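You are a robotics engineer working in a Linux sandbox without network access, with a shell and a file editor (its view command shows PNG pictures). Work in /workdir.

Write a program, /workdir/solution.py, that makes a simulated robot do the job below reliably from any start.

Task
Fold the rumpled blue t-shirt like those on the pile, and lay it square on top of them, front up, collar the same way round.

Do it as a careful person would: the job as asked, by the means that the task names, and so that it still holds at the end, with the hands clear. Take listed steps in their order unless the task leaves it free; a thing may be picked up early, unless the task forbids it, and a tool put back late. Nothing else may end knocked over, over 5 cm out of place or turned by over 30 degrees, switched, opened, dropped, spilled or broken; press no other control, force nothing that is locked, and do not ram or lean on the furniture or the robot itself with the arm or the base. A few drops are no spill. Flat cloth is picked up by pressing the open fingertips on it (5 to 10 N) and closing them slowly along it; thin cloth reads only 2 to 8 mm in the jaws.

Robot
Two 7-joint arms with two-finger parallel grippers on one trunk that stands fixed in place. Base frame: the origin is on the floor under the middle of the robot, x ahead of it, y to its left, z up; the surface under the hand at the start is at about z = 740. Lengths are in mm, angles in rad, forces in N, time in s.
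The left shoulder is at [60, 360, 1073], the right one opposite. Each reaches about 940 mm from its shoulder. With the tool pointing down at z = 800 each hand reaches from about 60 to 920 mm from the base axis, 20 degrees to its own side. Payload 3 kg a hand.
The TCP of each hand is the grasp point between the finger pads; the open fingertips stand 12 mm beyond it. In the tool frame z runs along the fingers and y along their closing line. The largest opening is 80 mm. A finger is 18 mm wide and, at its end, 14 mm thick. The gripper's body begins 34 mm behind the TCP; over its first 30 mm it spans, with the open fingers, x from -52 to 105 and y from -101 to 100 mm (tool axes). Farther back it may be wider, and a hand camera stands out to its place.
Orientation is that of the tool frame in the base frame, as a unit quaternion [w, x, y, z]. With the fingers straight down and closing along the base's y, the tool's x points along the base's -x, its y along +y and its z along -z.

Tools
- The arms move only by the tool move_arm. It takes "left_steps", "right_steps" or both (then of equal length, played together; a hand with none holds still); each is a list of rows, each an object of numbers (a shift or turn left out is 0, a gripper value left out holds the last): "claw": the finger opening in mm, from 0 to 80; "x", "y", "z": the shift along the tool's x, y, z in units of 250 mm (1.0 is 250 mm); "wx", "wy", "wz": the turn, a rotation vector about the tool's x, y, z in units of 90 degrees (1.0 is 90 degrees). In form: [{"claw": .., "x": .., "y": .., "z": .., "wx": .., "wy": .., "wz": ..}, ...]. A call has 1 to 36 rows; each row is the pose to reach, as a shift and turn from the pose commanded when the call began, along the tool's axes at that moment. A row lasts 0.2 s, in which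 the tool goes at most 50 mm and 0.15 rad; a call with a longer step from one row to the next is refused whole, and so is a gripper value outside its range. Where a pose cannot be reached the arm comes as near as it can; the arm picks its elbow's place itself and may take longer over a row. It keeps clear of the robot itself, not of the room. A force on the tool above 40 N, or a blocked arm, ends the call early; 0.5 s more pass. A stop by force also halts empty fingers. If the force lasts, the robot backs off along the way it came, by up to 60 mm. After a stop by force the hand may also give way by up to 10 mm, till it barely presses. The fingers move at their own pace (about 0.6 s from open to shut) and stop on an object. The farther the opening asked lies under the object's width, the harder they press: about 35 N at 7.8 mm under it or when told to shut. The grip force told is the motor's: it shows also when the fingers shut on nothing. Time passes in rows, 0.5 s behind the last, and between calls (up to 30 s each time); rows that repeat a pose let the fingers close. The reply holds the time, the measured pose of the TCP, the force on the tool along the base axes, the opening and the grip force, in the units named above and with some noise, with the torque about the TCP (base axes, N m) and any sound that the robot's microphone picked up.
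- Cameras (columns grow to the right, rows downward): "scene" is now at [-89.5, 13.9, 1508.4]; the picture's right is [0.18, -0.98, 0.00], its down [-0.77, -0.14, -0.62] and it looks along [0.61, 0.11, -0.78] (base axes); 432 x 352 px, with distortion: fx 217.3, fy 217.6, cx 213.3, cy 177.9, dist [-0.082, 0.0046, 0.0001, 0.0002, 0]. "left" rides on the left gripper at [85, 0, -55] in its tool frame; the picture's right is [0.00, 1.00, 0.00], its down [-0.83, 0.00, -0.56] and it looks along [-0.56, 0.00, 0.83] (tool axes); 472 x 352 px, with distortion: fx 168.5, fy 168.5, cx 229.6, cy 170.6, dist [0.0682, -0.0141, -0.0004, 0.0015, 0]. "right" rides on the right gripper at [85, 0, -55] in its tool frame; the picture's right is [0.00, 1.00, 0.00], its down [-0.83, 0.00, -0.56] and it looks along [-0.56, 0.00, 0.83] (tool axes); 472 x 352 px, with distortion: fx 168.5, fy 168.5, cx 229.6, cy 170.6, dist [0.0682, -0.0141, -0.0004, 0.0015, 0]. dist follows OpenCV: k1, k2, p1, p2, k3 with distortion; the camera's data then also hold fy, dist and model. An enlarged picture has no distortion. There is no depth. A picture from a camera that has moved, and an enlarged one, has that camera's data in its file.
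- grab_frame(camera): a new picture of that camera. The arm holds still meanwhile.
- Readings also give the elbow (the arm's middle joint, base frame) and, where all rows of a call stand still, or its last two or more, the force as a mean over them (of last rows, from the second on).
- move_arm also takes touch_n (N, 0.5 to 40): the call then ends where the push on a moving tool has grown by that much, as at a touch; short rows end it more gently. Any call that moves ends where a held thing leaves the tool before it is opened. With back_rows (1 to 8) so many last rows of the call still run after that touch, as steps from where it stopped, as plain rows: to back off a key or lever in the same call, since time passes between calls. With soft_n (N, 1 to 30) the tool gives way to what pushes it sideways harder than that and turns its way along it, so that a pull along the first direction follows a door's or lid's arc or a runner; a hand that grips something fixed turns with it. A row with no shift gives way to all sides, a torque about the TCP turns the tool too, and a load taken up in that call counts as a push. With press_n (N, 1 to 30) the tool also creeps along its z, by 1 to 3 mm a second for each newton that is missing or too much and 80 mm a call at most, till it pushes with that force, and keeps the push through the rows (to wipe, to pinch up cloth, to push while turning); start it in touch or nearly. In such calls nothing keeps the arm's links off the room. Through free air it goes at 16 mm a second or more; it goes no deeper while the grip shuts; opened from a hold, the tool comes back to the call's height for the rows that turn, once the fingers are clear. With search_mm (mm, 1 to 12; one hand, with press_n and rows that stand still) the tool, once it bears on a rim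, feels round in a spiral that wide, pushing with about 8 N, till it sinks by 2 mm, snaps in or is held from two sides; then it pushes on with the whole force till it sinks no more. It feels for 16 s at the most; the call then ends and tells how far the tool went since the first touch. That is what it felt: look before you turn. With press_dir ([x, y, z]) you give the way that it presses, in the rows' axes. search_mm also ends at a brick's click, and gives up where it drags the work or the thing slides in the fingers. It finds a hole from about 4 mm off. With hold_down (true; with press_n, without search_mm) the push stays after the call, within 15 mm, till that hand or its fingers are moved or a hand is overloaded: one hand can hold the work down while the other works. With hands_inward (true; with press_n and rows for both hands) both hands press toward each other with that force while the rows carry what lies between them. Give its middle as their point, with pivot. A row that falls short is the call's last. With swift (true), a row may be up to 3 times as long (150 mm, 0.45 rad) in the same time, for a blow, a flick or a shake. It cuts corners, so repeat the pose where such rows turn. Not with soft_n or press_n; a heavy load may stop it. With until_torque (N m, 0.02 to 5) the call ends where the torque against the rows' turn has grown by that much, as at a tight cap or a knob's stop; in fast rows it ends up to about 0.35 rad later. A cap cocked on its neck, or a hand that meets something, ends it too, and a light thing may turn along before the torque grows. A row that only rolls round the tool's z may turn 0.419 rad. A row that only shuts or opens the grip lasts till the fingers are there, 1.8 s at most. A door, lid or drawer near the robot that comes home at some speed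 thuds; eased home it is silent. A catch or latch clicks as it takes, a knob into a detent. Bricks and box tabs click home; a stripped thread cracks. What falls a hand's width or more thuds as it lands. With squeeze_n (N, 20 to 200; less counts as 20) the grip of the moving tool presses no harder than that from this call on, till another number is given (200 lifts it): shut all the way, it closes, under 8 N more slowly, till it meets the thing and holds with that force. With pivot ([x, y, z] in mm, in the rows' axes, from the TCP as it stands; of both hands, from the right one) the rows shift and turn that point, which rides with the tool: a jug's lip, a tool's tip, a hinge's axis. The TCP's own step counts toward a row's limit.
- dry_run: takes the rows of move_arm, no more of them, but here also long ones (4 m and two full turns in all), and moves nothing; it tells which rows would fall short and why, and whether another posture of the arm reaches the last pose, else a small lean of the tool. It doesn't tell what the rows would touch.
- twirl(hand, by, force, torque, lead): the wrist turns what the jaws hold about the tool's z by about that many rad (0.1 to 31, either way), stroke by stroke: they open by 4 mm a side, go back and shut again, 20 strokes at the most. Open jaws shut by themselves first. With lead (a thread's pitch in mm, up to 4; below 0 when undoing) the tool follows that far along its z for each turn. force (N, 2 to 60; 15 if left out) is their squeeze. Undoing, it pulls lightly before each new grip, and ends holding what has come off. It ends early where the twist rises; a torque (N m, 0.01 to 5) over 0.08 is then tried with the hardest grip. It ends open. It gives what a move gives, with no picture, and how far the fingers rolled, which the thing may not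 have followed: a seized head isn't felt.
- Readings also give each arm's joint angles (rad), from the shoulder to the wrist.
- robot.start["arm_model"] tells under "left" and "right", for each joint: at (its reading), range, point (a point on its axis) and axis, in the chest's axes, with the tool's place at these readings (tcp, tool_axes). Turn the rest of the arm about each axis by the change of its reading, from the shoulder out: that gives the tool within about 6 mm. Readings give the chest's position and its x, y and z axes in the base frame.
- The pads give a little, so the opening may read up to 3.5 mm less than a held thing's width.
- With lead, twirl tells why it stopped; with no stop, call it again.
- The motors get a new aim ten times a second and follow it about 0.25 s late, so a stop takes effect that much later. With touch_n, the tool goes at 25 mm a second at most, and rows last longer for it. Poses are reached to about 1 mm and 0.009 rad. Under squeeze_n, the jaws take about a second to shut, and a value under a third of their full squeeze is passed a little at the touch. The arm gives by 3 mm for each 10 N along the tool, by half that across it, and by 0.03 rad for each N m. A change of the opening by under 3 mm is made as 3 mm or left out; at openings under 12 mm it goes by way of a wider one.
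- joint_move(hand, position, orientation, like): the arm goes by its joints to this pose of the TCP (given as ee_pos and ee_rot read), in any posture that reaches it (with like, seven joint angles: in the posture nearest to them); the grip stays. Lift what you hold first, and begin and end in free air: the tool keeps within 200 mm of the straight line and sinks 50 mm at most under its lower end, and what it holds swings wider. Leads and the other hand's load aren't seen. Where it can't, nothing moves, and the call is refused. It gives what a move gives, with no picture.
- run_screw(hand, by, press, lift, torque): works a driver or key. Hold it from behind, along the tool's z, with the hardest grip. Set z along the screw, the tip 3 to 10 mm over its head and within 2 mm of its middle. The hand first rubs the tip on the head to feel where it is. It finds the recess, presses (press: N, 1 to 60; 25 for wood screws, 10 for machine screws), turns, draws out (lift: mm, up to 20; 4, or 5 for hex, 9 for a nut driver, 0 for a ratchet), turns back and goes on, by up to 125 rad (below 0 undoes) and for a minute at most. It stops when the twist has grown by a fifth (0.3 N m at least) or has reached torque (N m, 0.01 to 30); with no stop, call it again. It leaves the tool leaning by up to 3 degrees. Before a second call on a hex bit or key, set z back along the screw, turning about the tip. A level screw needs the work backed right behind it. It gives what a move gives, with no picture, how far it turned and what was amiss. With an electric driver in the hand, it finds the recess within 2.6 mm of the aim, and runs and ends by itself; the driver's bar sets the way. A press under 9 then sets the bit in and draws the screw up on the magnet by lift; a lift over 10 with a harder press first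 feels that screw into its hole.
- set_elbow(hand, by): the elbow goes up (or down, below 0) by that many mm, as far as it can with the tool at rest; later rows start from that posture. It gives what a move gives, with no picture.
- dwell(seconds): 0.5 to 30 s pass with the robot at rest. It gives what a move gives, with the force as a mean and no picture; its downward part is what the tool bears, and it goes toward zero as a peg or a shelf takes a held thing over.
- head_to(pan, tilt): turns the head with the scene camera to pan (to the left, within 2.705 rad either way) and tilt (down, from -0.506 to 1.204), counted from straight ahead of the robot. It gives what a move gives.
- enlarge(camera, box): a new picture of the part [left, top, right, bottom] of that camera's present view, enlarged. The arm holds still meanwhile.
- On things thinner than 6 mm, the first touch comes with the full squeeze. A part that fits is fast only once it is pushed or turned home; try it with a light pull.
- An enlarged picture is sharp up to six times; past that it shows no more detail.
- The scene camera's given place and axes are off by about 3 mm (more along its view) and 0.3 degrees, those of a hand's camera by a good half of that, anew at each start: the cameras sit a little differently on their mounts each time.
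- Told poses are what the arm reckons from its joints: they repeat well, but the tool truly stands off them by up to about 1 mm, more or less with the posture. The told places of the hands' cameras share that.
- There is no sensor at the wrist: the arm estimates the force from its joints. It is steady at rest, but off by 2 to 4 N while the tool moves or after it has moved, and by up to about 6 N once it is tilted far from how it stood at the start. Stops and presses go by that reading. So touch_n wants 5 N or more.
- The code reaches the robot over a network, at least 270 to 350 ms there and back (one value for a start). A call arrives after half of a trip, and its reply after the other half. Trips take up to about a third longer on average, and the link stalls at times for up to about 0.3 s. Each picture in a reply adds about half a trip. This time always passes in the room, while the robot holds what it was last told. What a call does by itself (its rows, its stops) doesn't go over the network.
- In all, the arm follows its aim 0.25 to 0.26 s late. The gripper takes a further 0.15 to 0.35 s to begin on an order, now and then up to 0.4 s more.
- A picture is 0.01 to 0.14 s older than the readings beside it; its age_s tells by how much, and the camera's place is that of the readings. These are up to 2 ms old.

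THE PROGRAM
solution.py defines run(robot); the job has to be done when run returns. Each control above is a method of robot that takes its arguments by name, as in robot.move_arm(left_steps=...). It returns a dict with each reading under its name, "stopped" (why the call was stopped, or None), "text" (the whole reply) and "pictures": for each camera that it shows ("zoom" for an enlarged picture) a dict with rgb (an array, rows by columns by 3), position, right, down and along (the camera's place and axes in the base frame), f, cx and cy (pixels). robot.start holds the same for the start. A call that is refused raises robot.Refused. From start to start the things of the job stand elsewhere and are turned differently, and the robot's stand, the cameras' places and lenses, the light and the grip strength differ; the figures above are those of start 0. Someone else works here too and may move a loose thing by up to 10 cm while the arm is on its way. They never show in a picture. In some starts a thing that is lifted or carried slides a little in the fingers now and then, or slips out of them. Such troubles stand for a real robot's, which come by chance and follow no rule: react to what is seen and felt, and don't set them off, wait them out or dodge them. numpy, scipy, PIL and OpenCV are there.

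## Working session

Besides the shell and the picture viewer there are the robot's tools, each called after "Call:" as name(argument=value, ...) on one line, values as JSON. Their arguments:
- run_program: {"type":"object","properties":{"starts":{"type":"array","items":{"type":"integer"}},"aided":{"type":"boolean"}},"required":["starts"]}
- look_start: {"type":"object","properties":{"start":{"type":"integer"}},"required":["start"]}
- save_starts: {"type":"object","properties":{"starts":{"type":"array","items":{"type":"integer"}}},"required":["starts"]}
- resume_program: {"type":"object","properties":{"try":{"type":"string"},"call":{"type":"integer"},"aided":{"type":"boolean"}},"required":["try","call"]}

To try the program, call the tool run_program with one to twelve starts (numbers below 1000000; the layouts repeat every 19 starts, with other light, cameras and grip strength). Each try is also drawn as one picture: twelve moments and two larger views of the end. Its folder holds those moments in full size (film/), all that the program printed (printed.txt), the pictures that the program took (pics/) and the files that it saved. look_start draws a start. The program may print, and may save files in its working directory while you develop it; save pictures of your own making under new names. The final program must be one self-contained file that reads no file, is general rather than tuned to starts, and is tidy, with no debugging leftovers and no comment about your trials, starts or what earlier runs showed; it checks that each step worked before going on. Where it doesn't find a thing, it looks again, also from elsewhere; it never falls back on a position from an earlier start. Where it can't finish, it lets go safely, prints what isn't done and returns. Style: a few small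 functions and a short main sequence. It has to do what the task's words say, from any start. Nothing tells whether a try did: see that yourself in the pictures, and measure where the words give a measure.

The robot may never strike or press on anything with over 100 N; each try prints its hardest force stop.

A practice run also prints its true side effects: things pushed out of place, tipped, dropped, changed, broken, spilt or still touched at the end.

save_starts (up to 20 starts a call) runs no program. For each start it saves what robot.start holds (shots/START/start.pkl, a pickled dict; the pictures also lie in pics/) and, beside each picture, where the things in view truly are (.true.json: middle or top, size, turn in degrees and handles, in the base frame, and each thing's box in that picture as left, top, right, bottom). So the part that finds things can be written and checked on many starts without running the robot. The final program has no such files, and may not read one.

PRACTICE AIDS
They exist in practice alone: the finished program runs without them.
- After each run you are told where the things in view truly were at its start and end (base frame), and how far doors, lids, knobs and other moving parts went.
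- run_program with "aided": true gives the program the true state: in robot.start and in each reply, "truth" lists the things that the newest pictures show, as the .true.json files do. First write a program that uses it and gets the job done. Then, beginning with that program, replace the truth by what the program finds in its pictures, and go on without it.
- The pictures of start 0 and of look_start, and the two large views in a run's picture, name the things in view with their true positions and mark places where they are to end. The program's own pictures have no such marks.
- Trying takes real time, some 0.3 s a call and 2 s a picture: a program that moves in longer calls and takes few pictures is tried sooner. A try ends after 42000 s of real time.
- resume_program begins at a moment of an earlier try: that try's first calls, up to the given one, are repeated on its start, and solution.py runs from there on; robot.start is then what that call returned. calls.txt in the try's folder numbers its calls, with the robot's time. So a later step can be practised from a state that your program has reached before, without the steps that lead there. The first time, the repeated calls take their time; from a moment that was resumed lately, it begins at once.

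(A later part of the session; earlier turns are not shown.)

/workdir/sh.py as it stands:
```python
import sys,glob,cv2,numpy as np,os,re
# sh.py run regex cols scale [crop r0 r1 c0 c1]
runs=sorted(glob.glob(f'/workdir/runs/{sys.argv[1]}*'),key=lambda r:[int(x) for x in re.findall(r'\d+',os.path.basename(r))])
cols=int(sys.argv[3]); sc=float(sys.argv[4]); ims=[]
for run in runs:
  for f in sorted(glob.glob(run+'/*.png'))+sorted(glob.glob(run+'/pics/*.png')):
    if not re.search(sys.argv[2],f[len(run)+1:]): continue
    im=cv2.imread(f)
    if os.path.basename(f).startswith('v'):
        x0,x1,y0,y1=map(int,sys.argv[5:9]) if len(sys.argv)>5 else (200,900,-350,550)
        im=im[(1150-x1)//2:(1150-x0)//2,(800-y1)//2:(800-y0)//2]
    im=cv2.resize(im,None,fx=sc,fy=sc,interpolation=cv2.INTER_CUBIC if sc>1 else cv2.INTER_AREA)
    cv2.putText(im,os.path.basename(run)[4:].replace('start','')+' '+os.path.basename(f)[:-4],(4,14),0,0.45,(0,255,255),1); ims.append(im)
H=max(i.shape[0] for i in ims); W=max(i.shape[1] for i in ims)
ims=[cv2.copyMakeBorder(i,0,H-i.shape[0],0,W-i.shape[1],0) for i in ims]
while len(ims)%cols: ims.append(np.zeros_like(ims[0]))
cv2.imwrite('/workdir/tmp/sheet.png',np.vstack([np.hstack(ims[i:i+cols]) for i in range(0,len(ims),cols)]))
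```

```bash
cd /workdir; python3 sh.py 013 '^s.*done' 4 0.95; cp tmp/sheet.png tmp/c.png; python3 sh.py 013 '^v.*package' 7 1.0 220 780 -150 350; cp tmp/sheet.png tmp/b.png; for s in 0 1 2 3 4 5 6 7 8 9 11 13; do echo "== $s"; grep -h "^edge\|^left\|^package\|^done\|^short\|MISSED" runs/013_start$s/log.txt | tr '\n' ';' | cut -c1-520; echo; done
```

```text
== 0
edge 298.0 neck 26.0;

== 1
edge 248.0 neck 22.0;left length 367.8 v -0.5 neck [273.0, 156.5] other edge [142, 146, 145, 144, 138];package 368.0 292.0 276.1;MISSED the right hand caught no cloth;package 368.0 290.0 278.2;short 45.0;done [-20.9, 2.2] 382.0 278.0;

== 2
edge 354.0 neck 36.0;left length 376.0 v 2.1 neck [375.0, 97.0] other edge [140, 140, 145, 143, 141];package 374.0 294.0 281.1;MISSED the right hand caught no cloth;package 376.9 293.0 284.3;MISSED the right hand caught no cloth;package 374.0 294.0 285.9;MISSED the right hand caught no cloth;

== 3
edge 252.0 neck 20.0;left length 375.2 v 0.5 neck [269.0, 55.5] other edge [144, 145, 147, 146, 142];package 374.0 302.0 286.0;short 45.0;done [-10.2, -9.8] 362.0 292.0;

== 4
edge 246.0 neck 26.0;left length 371.0 v -0.4 neck [275.0, 78.0] other edge [142, 145, 145, 140, 134];

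== 5
edge 252.0 neck 38.0;left length 372.6 v 0.2 neck [287.0, 45.5] other edge [128, 132, 132, 128, 123];

== 6
edge 256.0 neck 50.0;MISSED the left hand caught no cloth;left length 375.0 v -1.2 neck [296.0, 85.5] other edge [146, 145, 145, 144, 144];package 376.0 284.0 272.8;short 45.0;done [-10.0, -2.6] 366.2 309.5;

== 7
edge 254.0 neck 30.0;left length 372.2 v -0.1 neck [280.0, 44.0] other edge [150, 156, 154, 149, 143];package 372.0 294.0 274.7;short 45.0;done [-0.6, -5.0] 359.6 332.5;

== 8
edge 250.0 neck 20.0;left length 375.5 v 0.8 neck [270.0, 106.0] other edge [147, 148, 149, 148, 145];package 374.0 290.0 269.4;MISSED the left hand caught no cloth;package 366.0 294.0 272.4;MISSED the left hand caught no cloth;package 371.9 289.3 274.8;short 45.0;done [-14.9, 2.8] 372.8 280.9;

== 9
edge 248.0 neck 22.0;left length 376.2 v 2.0 neck [268.0, 96.0] other edge [141, 143, 147, 146, 140];package 373.9 294.6 275.3;MISSED the right hand caught no cloth;package 372.2 292.2 278.3;short 45.0;done [-19.2, 8.2] 376.2 291.9;

== 11
edge 256.0 neck 24.0;left length 378.4 v 0.1 neck [275.0, 51.5] other edge [140, 144, 144, 142, 134];package 373.5 297.0 266.0;short 45.0;done [-15.4, -6.3] 368.0 330.3;

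== 13
edge 296.0 neck 20.0;left length 375.8 v -0.2 neck [313.0, 42.0] other edge [138, 142, 143, 139, 135];package 376.0 284.0 264.0;short 84.0;done [-17.0, 1.7] 373.4 286.0;
```

View /workdir/tmp/c.png

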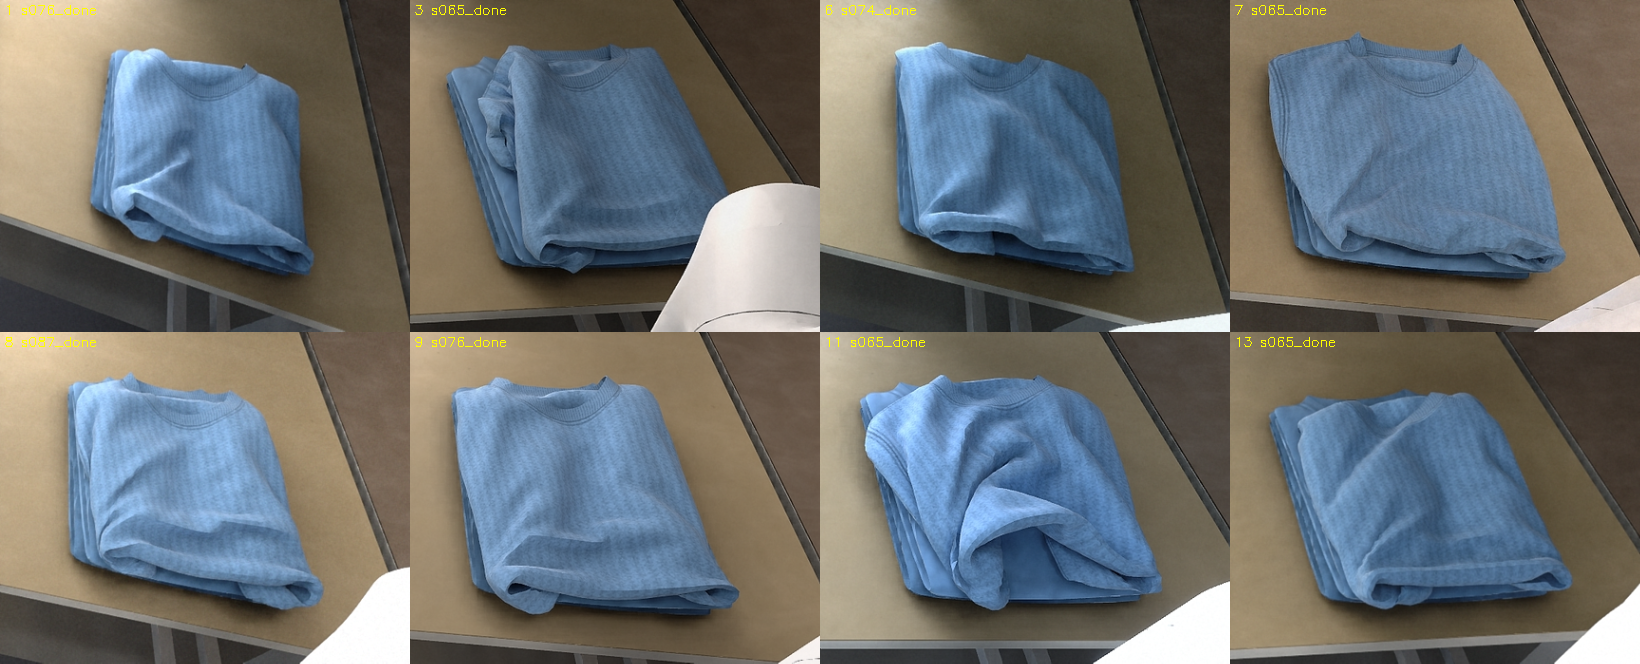

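View /workdir/tmp/b.png

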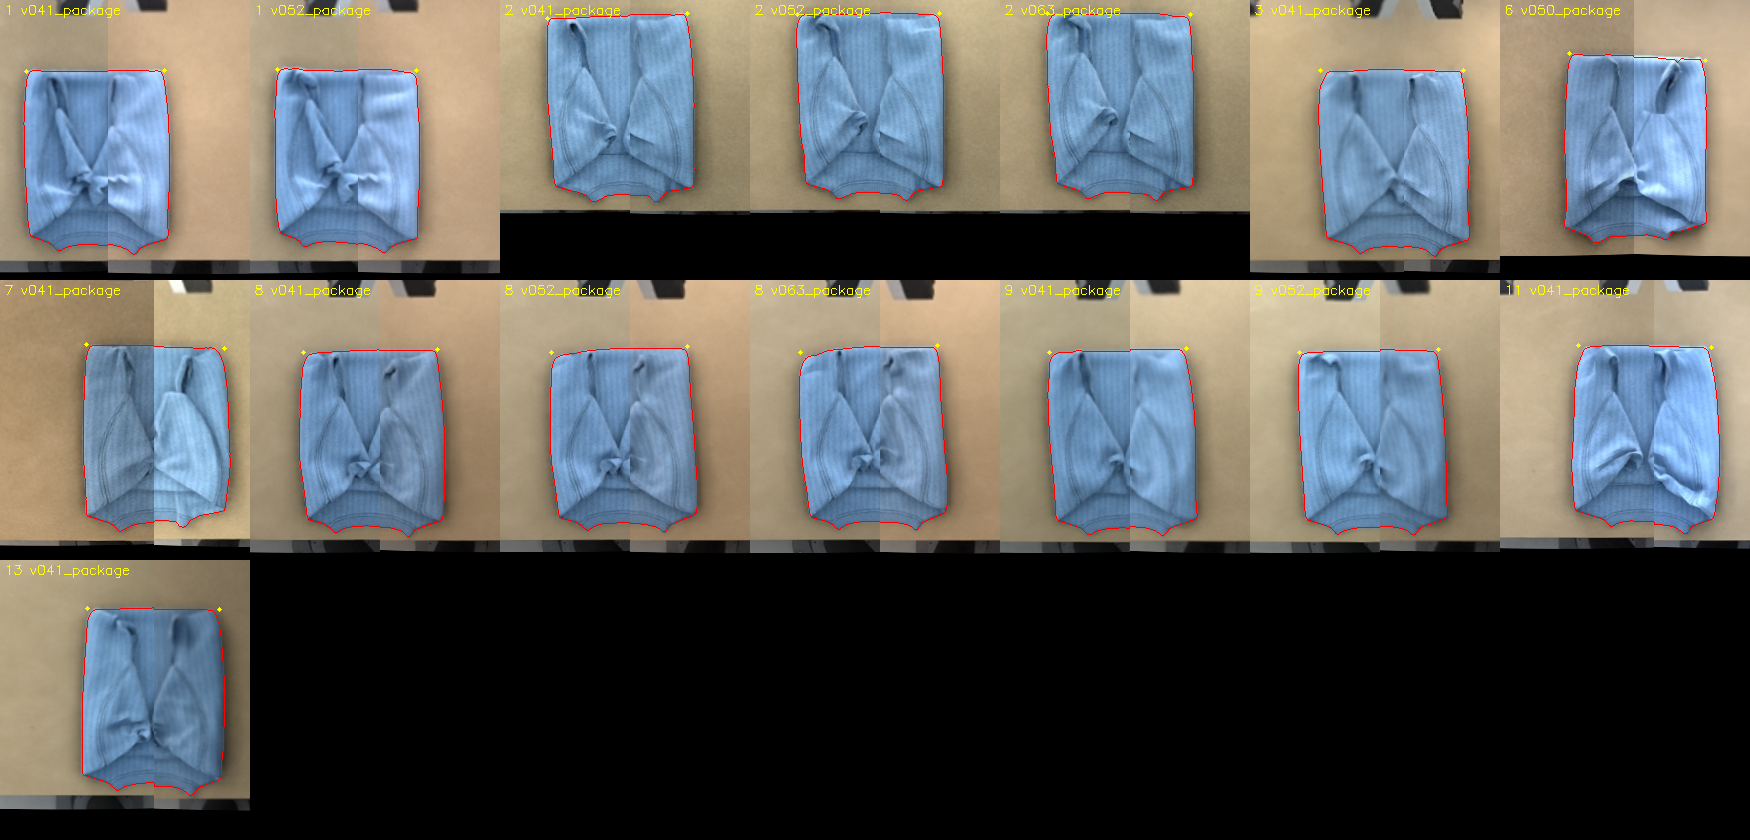

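```bash
cd /workdir && for s in 0 4 5; do echo == $s; grep "^#" runs/013_start$s/log.txt | tail -3 | cut -c1-260; done; echo; grep "^#" runs/013_start6/log.txt | sed -n 14,22p | cut -c1-200; echo; for s in 1 2 3 7 8 9 11 13; do echo $s $(grep -E "^#(47|48) " runs/013_start$s/log.txt | sed 's/q\[[^]]*\]//g' | cut -d' ' -f4- | tr '\n' '|'); done; ls runs/013_start3/pics | grep png | tail -14; python3 sh.py '013_start[1379]' '^s.*(hang|over|land)' 6 0.72
```

```text
== 0
#21 move_arm t=38.4/345 l[454,-205,804] F3.6 o42.2 q[0.9,0.7,0.0,1.9,-0.2,0.2,0.3] r[672,-160,802] F0.1 o41.8 q[0.1,0.7,0.2,1.8,-0.2,0.6,0.4]
#22 move_arm t=39.6/352 l[452,-205,765] F1.0 o42.2 q[0.9,0.8,0.0,1.9,-0.2,0.1,0.3] r[670,-160,763] F1.0 o41.8 q[0.1,0.8,0.2,1.8,-0.2,0.6,0.4]
#23 move_arm t=42.5/401 l[454,-209,759] F2.3 o4.8 q[0.9,0.8,-0.0,1.8,-0.2,0.1,0.3] r[671,-160,757] F1.9 o2.4 q[0.2,0.8,0.2,1.8,-0.2,0.6,0.4] stopped in row 5 (right hand): the held thing left the tool; the commanded pose is now the measured one
== 4
#28 move_arm t=64.2/655 l[511,241,1125] F0.9 o34.6 q[1.8,-0.7,-1.3,2.0,-0.5,1.6,0.7] r[510,-159,1125] F1.1 o34.6 q[0.0,-0.1,0.4,2.0,0.1,1.5,0.3]
#31 move_arm t=68.0/658 l[620,286,902] F0.1 o34.6 q[2.1,-0.8,-1.9,2.1,-1.0,1.0,0.8] r[445,16,955] F-0.3 o34.6 q[0.2,0.0,0.6,2.5,0.0,0.3,-0.1]
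#32 move_arm t=71.2/660 l[620,287,862] F0.5 o41.6 q[2.0,-1.3,-1.7,2.1,-1.4,1.3,0.9] r[453,313,872] F-1.5 o41.6 q[0.8,0.8,0.3,1.5,-0.5,0.6,0.5]
== 5
#33 move_arm t=64.3/608 l[637,266,764] F-0.8 o41.6 q[2.5,-0.9,-2.3,2.0,-1.0,0.7,0.8] r[446,364,766] F-0.5 o41.9 q[1.1,1.2,-0.0,1.1,-0.1,0.5,0.3]
#34 move_arm t=71.1/711 l[638,264,757] F7.2 o2.8 q[2.5,-0.9,-2.4,2.0,-1.0,0.7,0.8] r[450,368,757] F6.3 o4.4 q[1.1,1.2,-0.0,1.0,-0.1,0.5,0.3]
#35 move_arm t=72.5/734 l[636,248,788] F-2.2 o2.8 q[2.5,-0.9,-2.3,2.0,-1.0,0.8,0.8] r[444,346,814] F-1.5 o4.4 q[1.1,1.0,-0.1,1.3,-0.1,0.5,0.4]

#22 move_arm t=42.0/383 l[422,-212,768] F7.3 o42.1 q[0.9,0.8,0.0,1.9,-0.4,0.1,0.4] r[638,-151,764] F0.5 o41.7 q[0.2,0.7,0.1,1.9,-0.2,0.5,0.5]
#23 move_arm t=45.5/443 l[424,-215,757] F5.2 o0.0 q[0.9,0.8,0.0,1.9,-0.4,0.1,0.4] r[639,-151,756] F6.1 o2.3 q[0.2,0.7,0.1,1.9,-0.2,0.5,0.5]
#24 move_arm t=48.0/484 l[423,-215,758] F-0.5 o34.7 q[0.9,0.8,0.0,1.9,-0.4,0.1,0.4] r[638,-150,758] F0.5 o35.1 q[0.2,0.7,0.1,1.9,-0.2,0.5,0.5]
#25 move_arm t=49.5/500 l[411,-199,810] F-1.8 o35.1 q[0.9,0.6,0.1,2.0,-0.4,0.2,0.4] r[638,-151,812] F0.2 o35.5 q[0.2,0.6,0.1,2.0,-0.1,0.6,0.5]
#26 move_arm t=53.3/501 l[545,280,1126] F-0.6 o35.1 q[0.2,-0.0,-0.0,1.9,0.0,1.5,0.1] r[543,-119,1125] F-1.2 o35.5 q[0.2,0.1,0.2,1.8,0.1,1.5,0.4]
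#29 move_arm t=57.0/504 l[420,147,954] F-0.5 o35.1 q[0.6,-0.3,-0.0,2.8,0.4,0.3,-0.7] r[638,-140,902] F-1.3 o35.5 q[0.2,0.4,0.2,2.0,-0.1,0.8,0.5]
#30 move_arm t=60.8/506 l[430,-209,806] F0.1 o42.1 q[1.0,0.7,-0.0,1.9,-0.1,0.2,0.2] r[639,-140,802] F1.3 o42.1 q[0.2,0.6,0.1,1.9,-0.1,0.6,0.5]
#31 move_arm t=62.1/513 l[432,-208,766] F0.7 o42.1 q[1.0,0.8,-0.0,1.9,-0.1,0.1,0.2] r[638,-140,763] F-0.8 o42.1 q[0.2,0.7,0.1,1.9,-0.2,0.5,0.5]
#32 move_arm t=69.0/628 l[437,-212,756] F8.0 o5.1 q[1.0,0.8,-0.0,1.9,-0.1,0.1,0.2] r[638,-138,756] F6.6 o3.1 q[0.2,0.7,0.1,1.9,-0.2,0.5,0.5]

1 l[626,261,763] F7.1 o4.8 r[627,55,763] F4.7 o0.0 |l[626,262,765] F0.7 o34.7 r[628,56,762] F4.2 o34.7 |
2 l[740,226,764] F6.2 o4.4 r[749,3,764] F4.5 o0.0 |l[740,226,766] F2.1 o35.4 r[749,3,763] F4.6 o34.8 |
3 l[632,179,763] F6.4 o2.0 r[632,-48,762] F7.4 o2.6 |l[392,178,1170] F-0.4 o2.0 r[392,-48,1169] F-0.8 o2.6 |
7 l[639,140,764] F5.7 o2.2 r[633,-62,762] F8.7 o3.1 |l[400,146,1170] F-1.3 o2.1 r[394,-55,1168] F-2.4 o3.0 |
8 l[634,213,762] F6.6 o0.0 r[637,5,762] F7.6 o2.1 |l[634,214,763] F3.5 o34.8 r[637,5,763] F0.4 o34.8 |
9 l[629,223,764] F6.0 o2.4 r[634,4,762] F6.2 o0.0 |l[628,223,766] F0.7 o34.6 r[635,3,764] F2.0 o35.0 |
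11 l[637,155,762] F6.9 o3.1 r[634,-40,764] F6.6 o3.2 |l[399,160,1169] F-4.9 o2.9 r[394,-34,1170] F2.3 o2.9 |
13 l[679,142,761] F6.9 o3.2 r[678,-60,762] F5.0 o3.2 |l[439,145,1170] F-2.4 o3.0 r[436,-61,1169] F-1.5 o3.1 |
038_left.png
039_right.png
053_left.png
054_right.png
056_right.png
057_zoom.png
064_zoom.png
067_zoom.png
069_zoom.png
072_right.png
073_left.png
081_right.png
082_zoom.png
083_zoom.png
```

View /workdir/tmp/sheet.png

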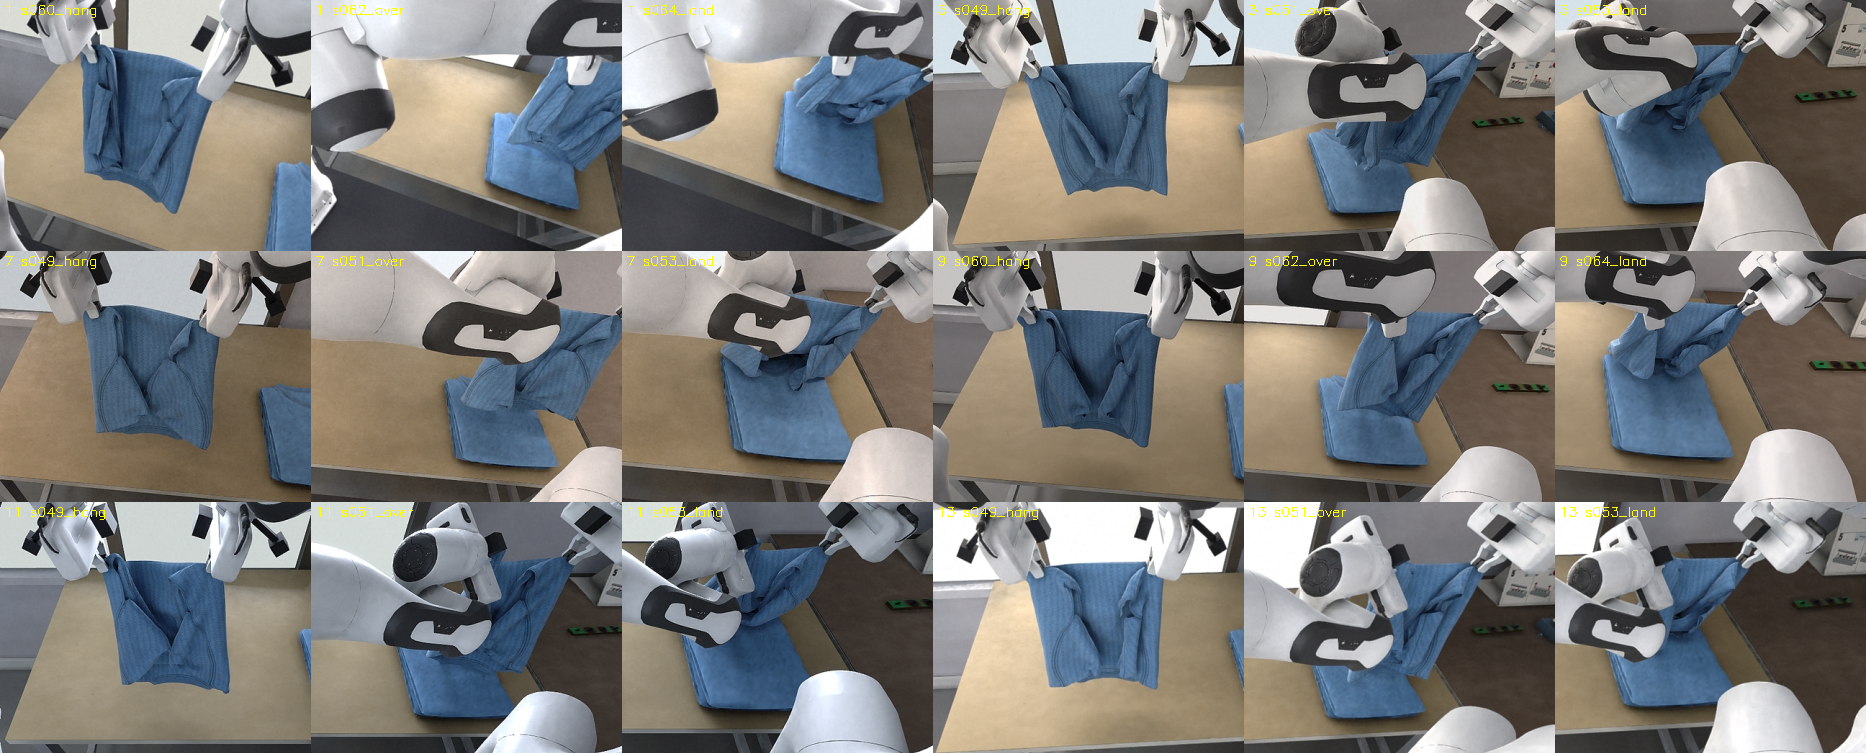

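```bash
cd /workdir && for s in 3 7 11 13; do echo == $s; grep -A7 "^short" runs/013_start$s/log.txt | sed 's/q\[[^]]*\]//g; s/corners: .*top_z/top_z/; s/own_corners.*neck/neck/' | cut -c1-150; done; python3 - <<'E'
import cv2,glob,numpy as np
o=[]
for s in (3,7,11,13):
    fs=sorted(glob.glob(f'/workdir/runs/013_start{s}/pics/*_left.png'))[-1:], sorted(glob.glob(f'/workdir/runs/013_start{s}/pics/*_right.png'))[-2:-1]
    o.append(np.vstack([cv2.imread(f[0]) for f in fs]))
cv2.imwrite('/workdir/tmp/sheet.png',np.hstack(o))
E
```

```text
== 3
short 45.0
#50 move_arm t=116.3/1201 l[462,-374,1164] F-0.7 o2.0  r[468,-600,1166] F-0.4 o2.6 
   truth {centre: [462, -499, 992], top_z: 1177, neck: [468, -525, 794]}
#52 move_arm t=119.2/1243 l[540,-372,1041] F-0.2 o2.0  r[543,-598,1042] F-0.2 o2.6 
   truth {centre: [574, -500, 879], top_z: 1052, neck: [664, -520, 759]}
#54 move_arm t=123.9/1328 l[298,-376,808] F1.9 o2.0  r[302,-601,807] F3.1 o2.6 
   truth {centre: [445, -498, 795], top_z: 825, neck: [635, -513, 781]}
   truth {centre: [445, -498, 795], top_z: 825, neck: [635, -513, 781]}
== 7
short 45.0
#50 move_arm t=109.2/1031 l[463,-336,1166] F-2.7 o1.9  r[469,-538,1166] F-0.3 o3.0 
   truth {centre: [465, -445, 988], top_z: 1161, neck: [488, -466, 797]}
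#52 move_arm t=112.0/1062 l[541,-333,1042] F-0.8 o1.9  r[545,-537,1042] F-0.2 o3.0 
   truth {centre: [579, -443, 871], top_z: 1036, neck: [716, -470, 742]}
#54 move_arm t=116.5/1143 l[300,-338,807] F1.2 o2.1  r[303,-538,807] F3.8 o3.1 
   truth {centre: [456, -448, 791], top_z: 827, neck: [641, -480, 781]}
#57 move_arm t=120.6/1231 l[301,-338,806] F2.2 o16.1  r[302,-538,806] F1.4 o16.1 
== 11
short 45.0
#50 move_arm t=113.7/1090 l[466,-386,1167] F-7.2 o2.9  r[469,-581,1164] F1.7 o2.9 
   truth {centre: [465, -499, 994], top_z: 1191, neck: [458, -516, 794]}
#52 move_arm t=116.2/1123 l[541,-388,1043] F-4.0 o2.9  r[542,-580,1042] F2.0 o2.9 
   truth {centre: [572, -500, 879], top_z: 1066, neck: [620, -506, 781]}
#54 move_arm t=121.0/1205 l[300,-388,806] F-1.1 o2.9  r[300,-582,808] F3.4 o2.9 
   truth {centre: [450, -493, 797], top_z: 856, neck: [613, -513, 782]}
#57 move_arm t=123.6/1264 l[299,-388,806] F-2.0 o16.0  r[300,-582,808] F2.5 o16.0 
== 13
short 84.0
#50 move_arm t=107.8/1071 l[474,-384,1166] F-3.6 o2.9  r[474,-586,1168] F-1.1 o3.1 
   truth {centre: [474, -497, 996], top_z: 1179, neck: [482, -497, 802]}
#52 move_arm t=110.4/1108 l[546,-382,1044] F-2.8 o2.9  r[550,-586,1043] F-1.8 o3.2 
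   truth {centre: [577, -491, 884], top_z: 1057, neck: [630, -493, 781]}
#54 move_arm t=114.9/1186 l[342,-385,807] F1.9 o2.9  r[347,-589,808] F3.3 o3.3 
   truth {centre: [486, -489, 797], top_z: 839, neck: [629, -492, 781]}
   truth {centre: [486, -489, 797], top_z: 839, neck: [629, -492, 781]}
```

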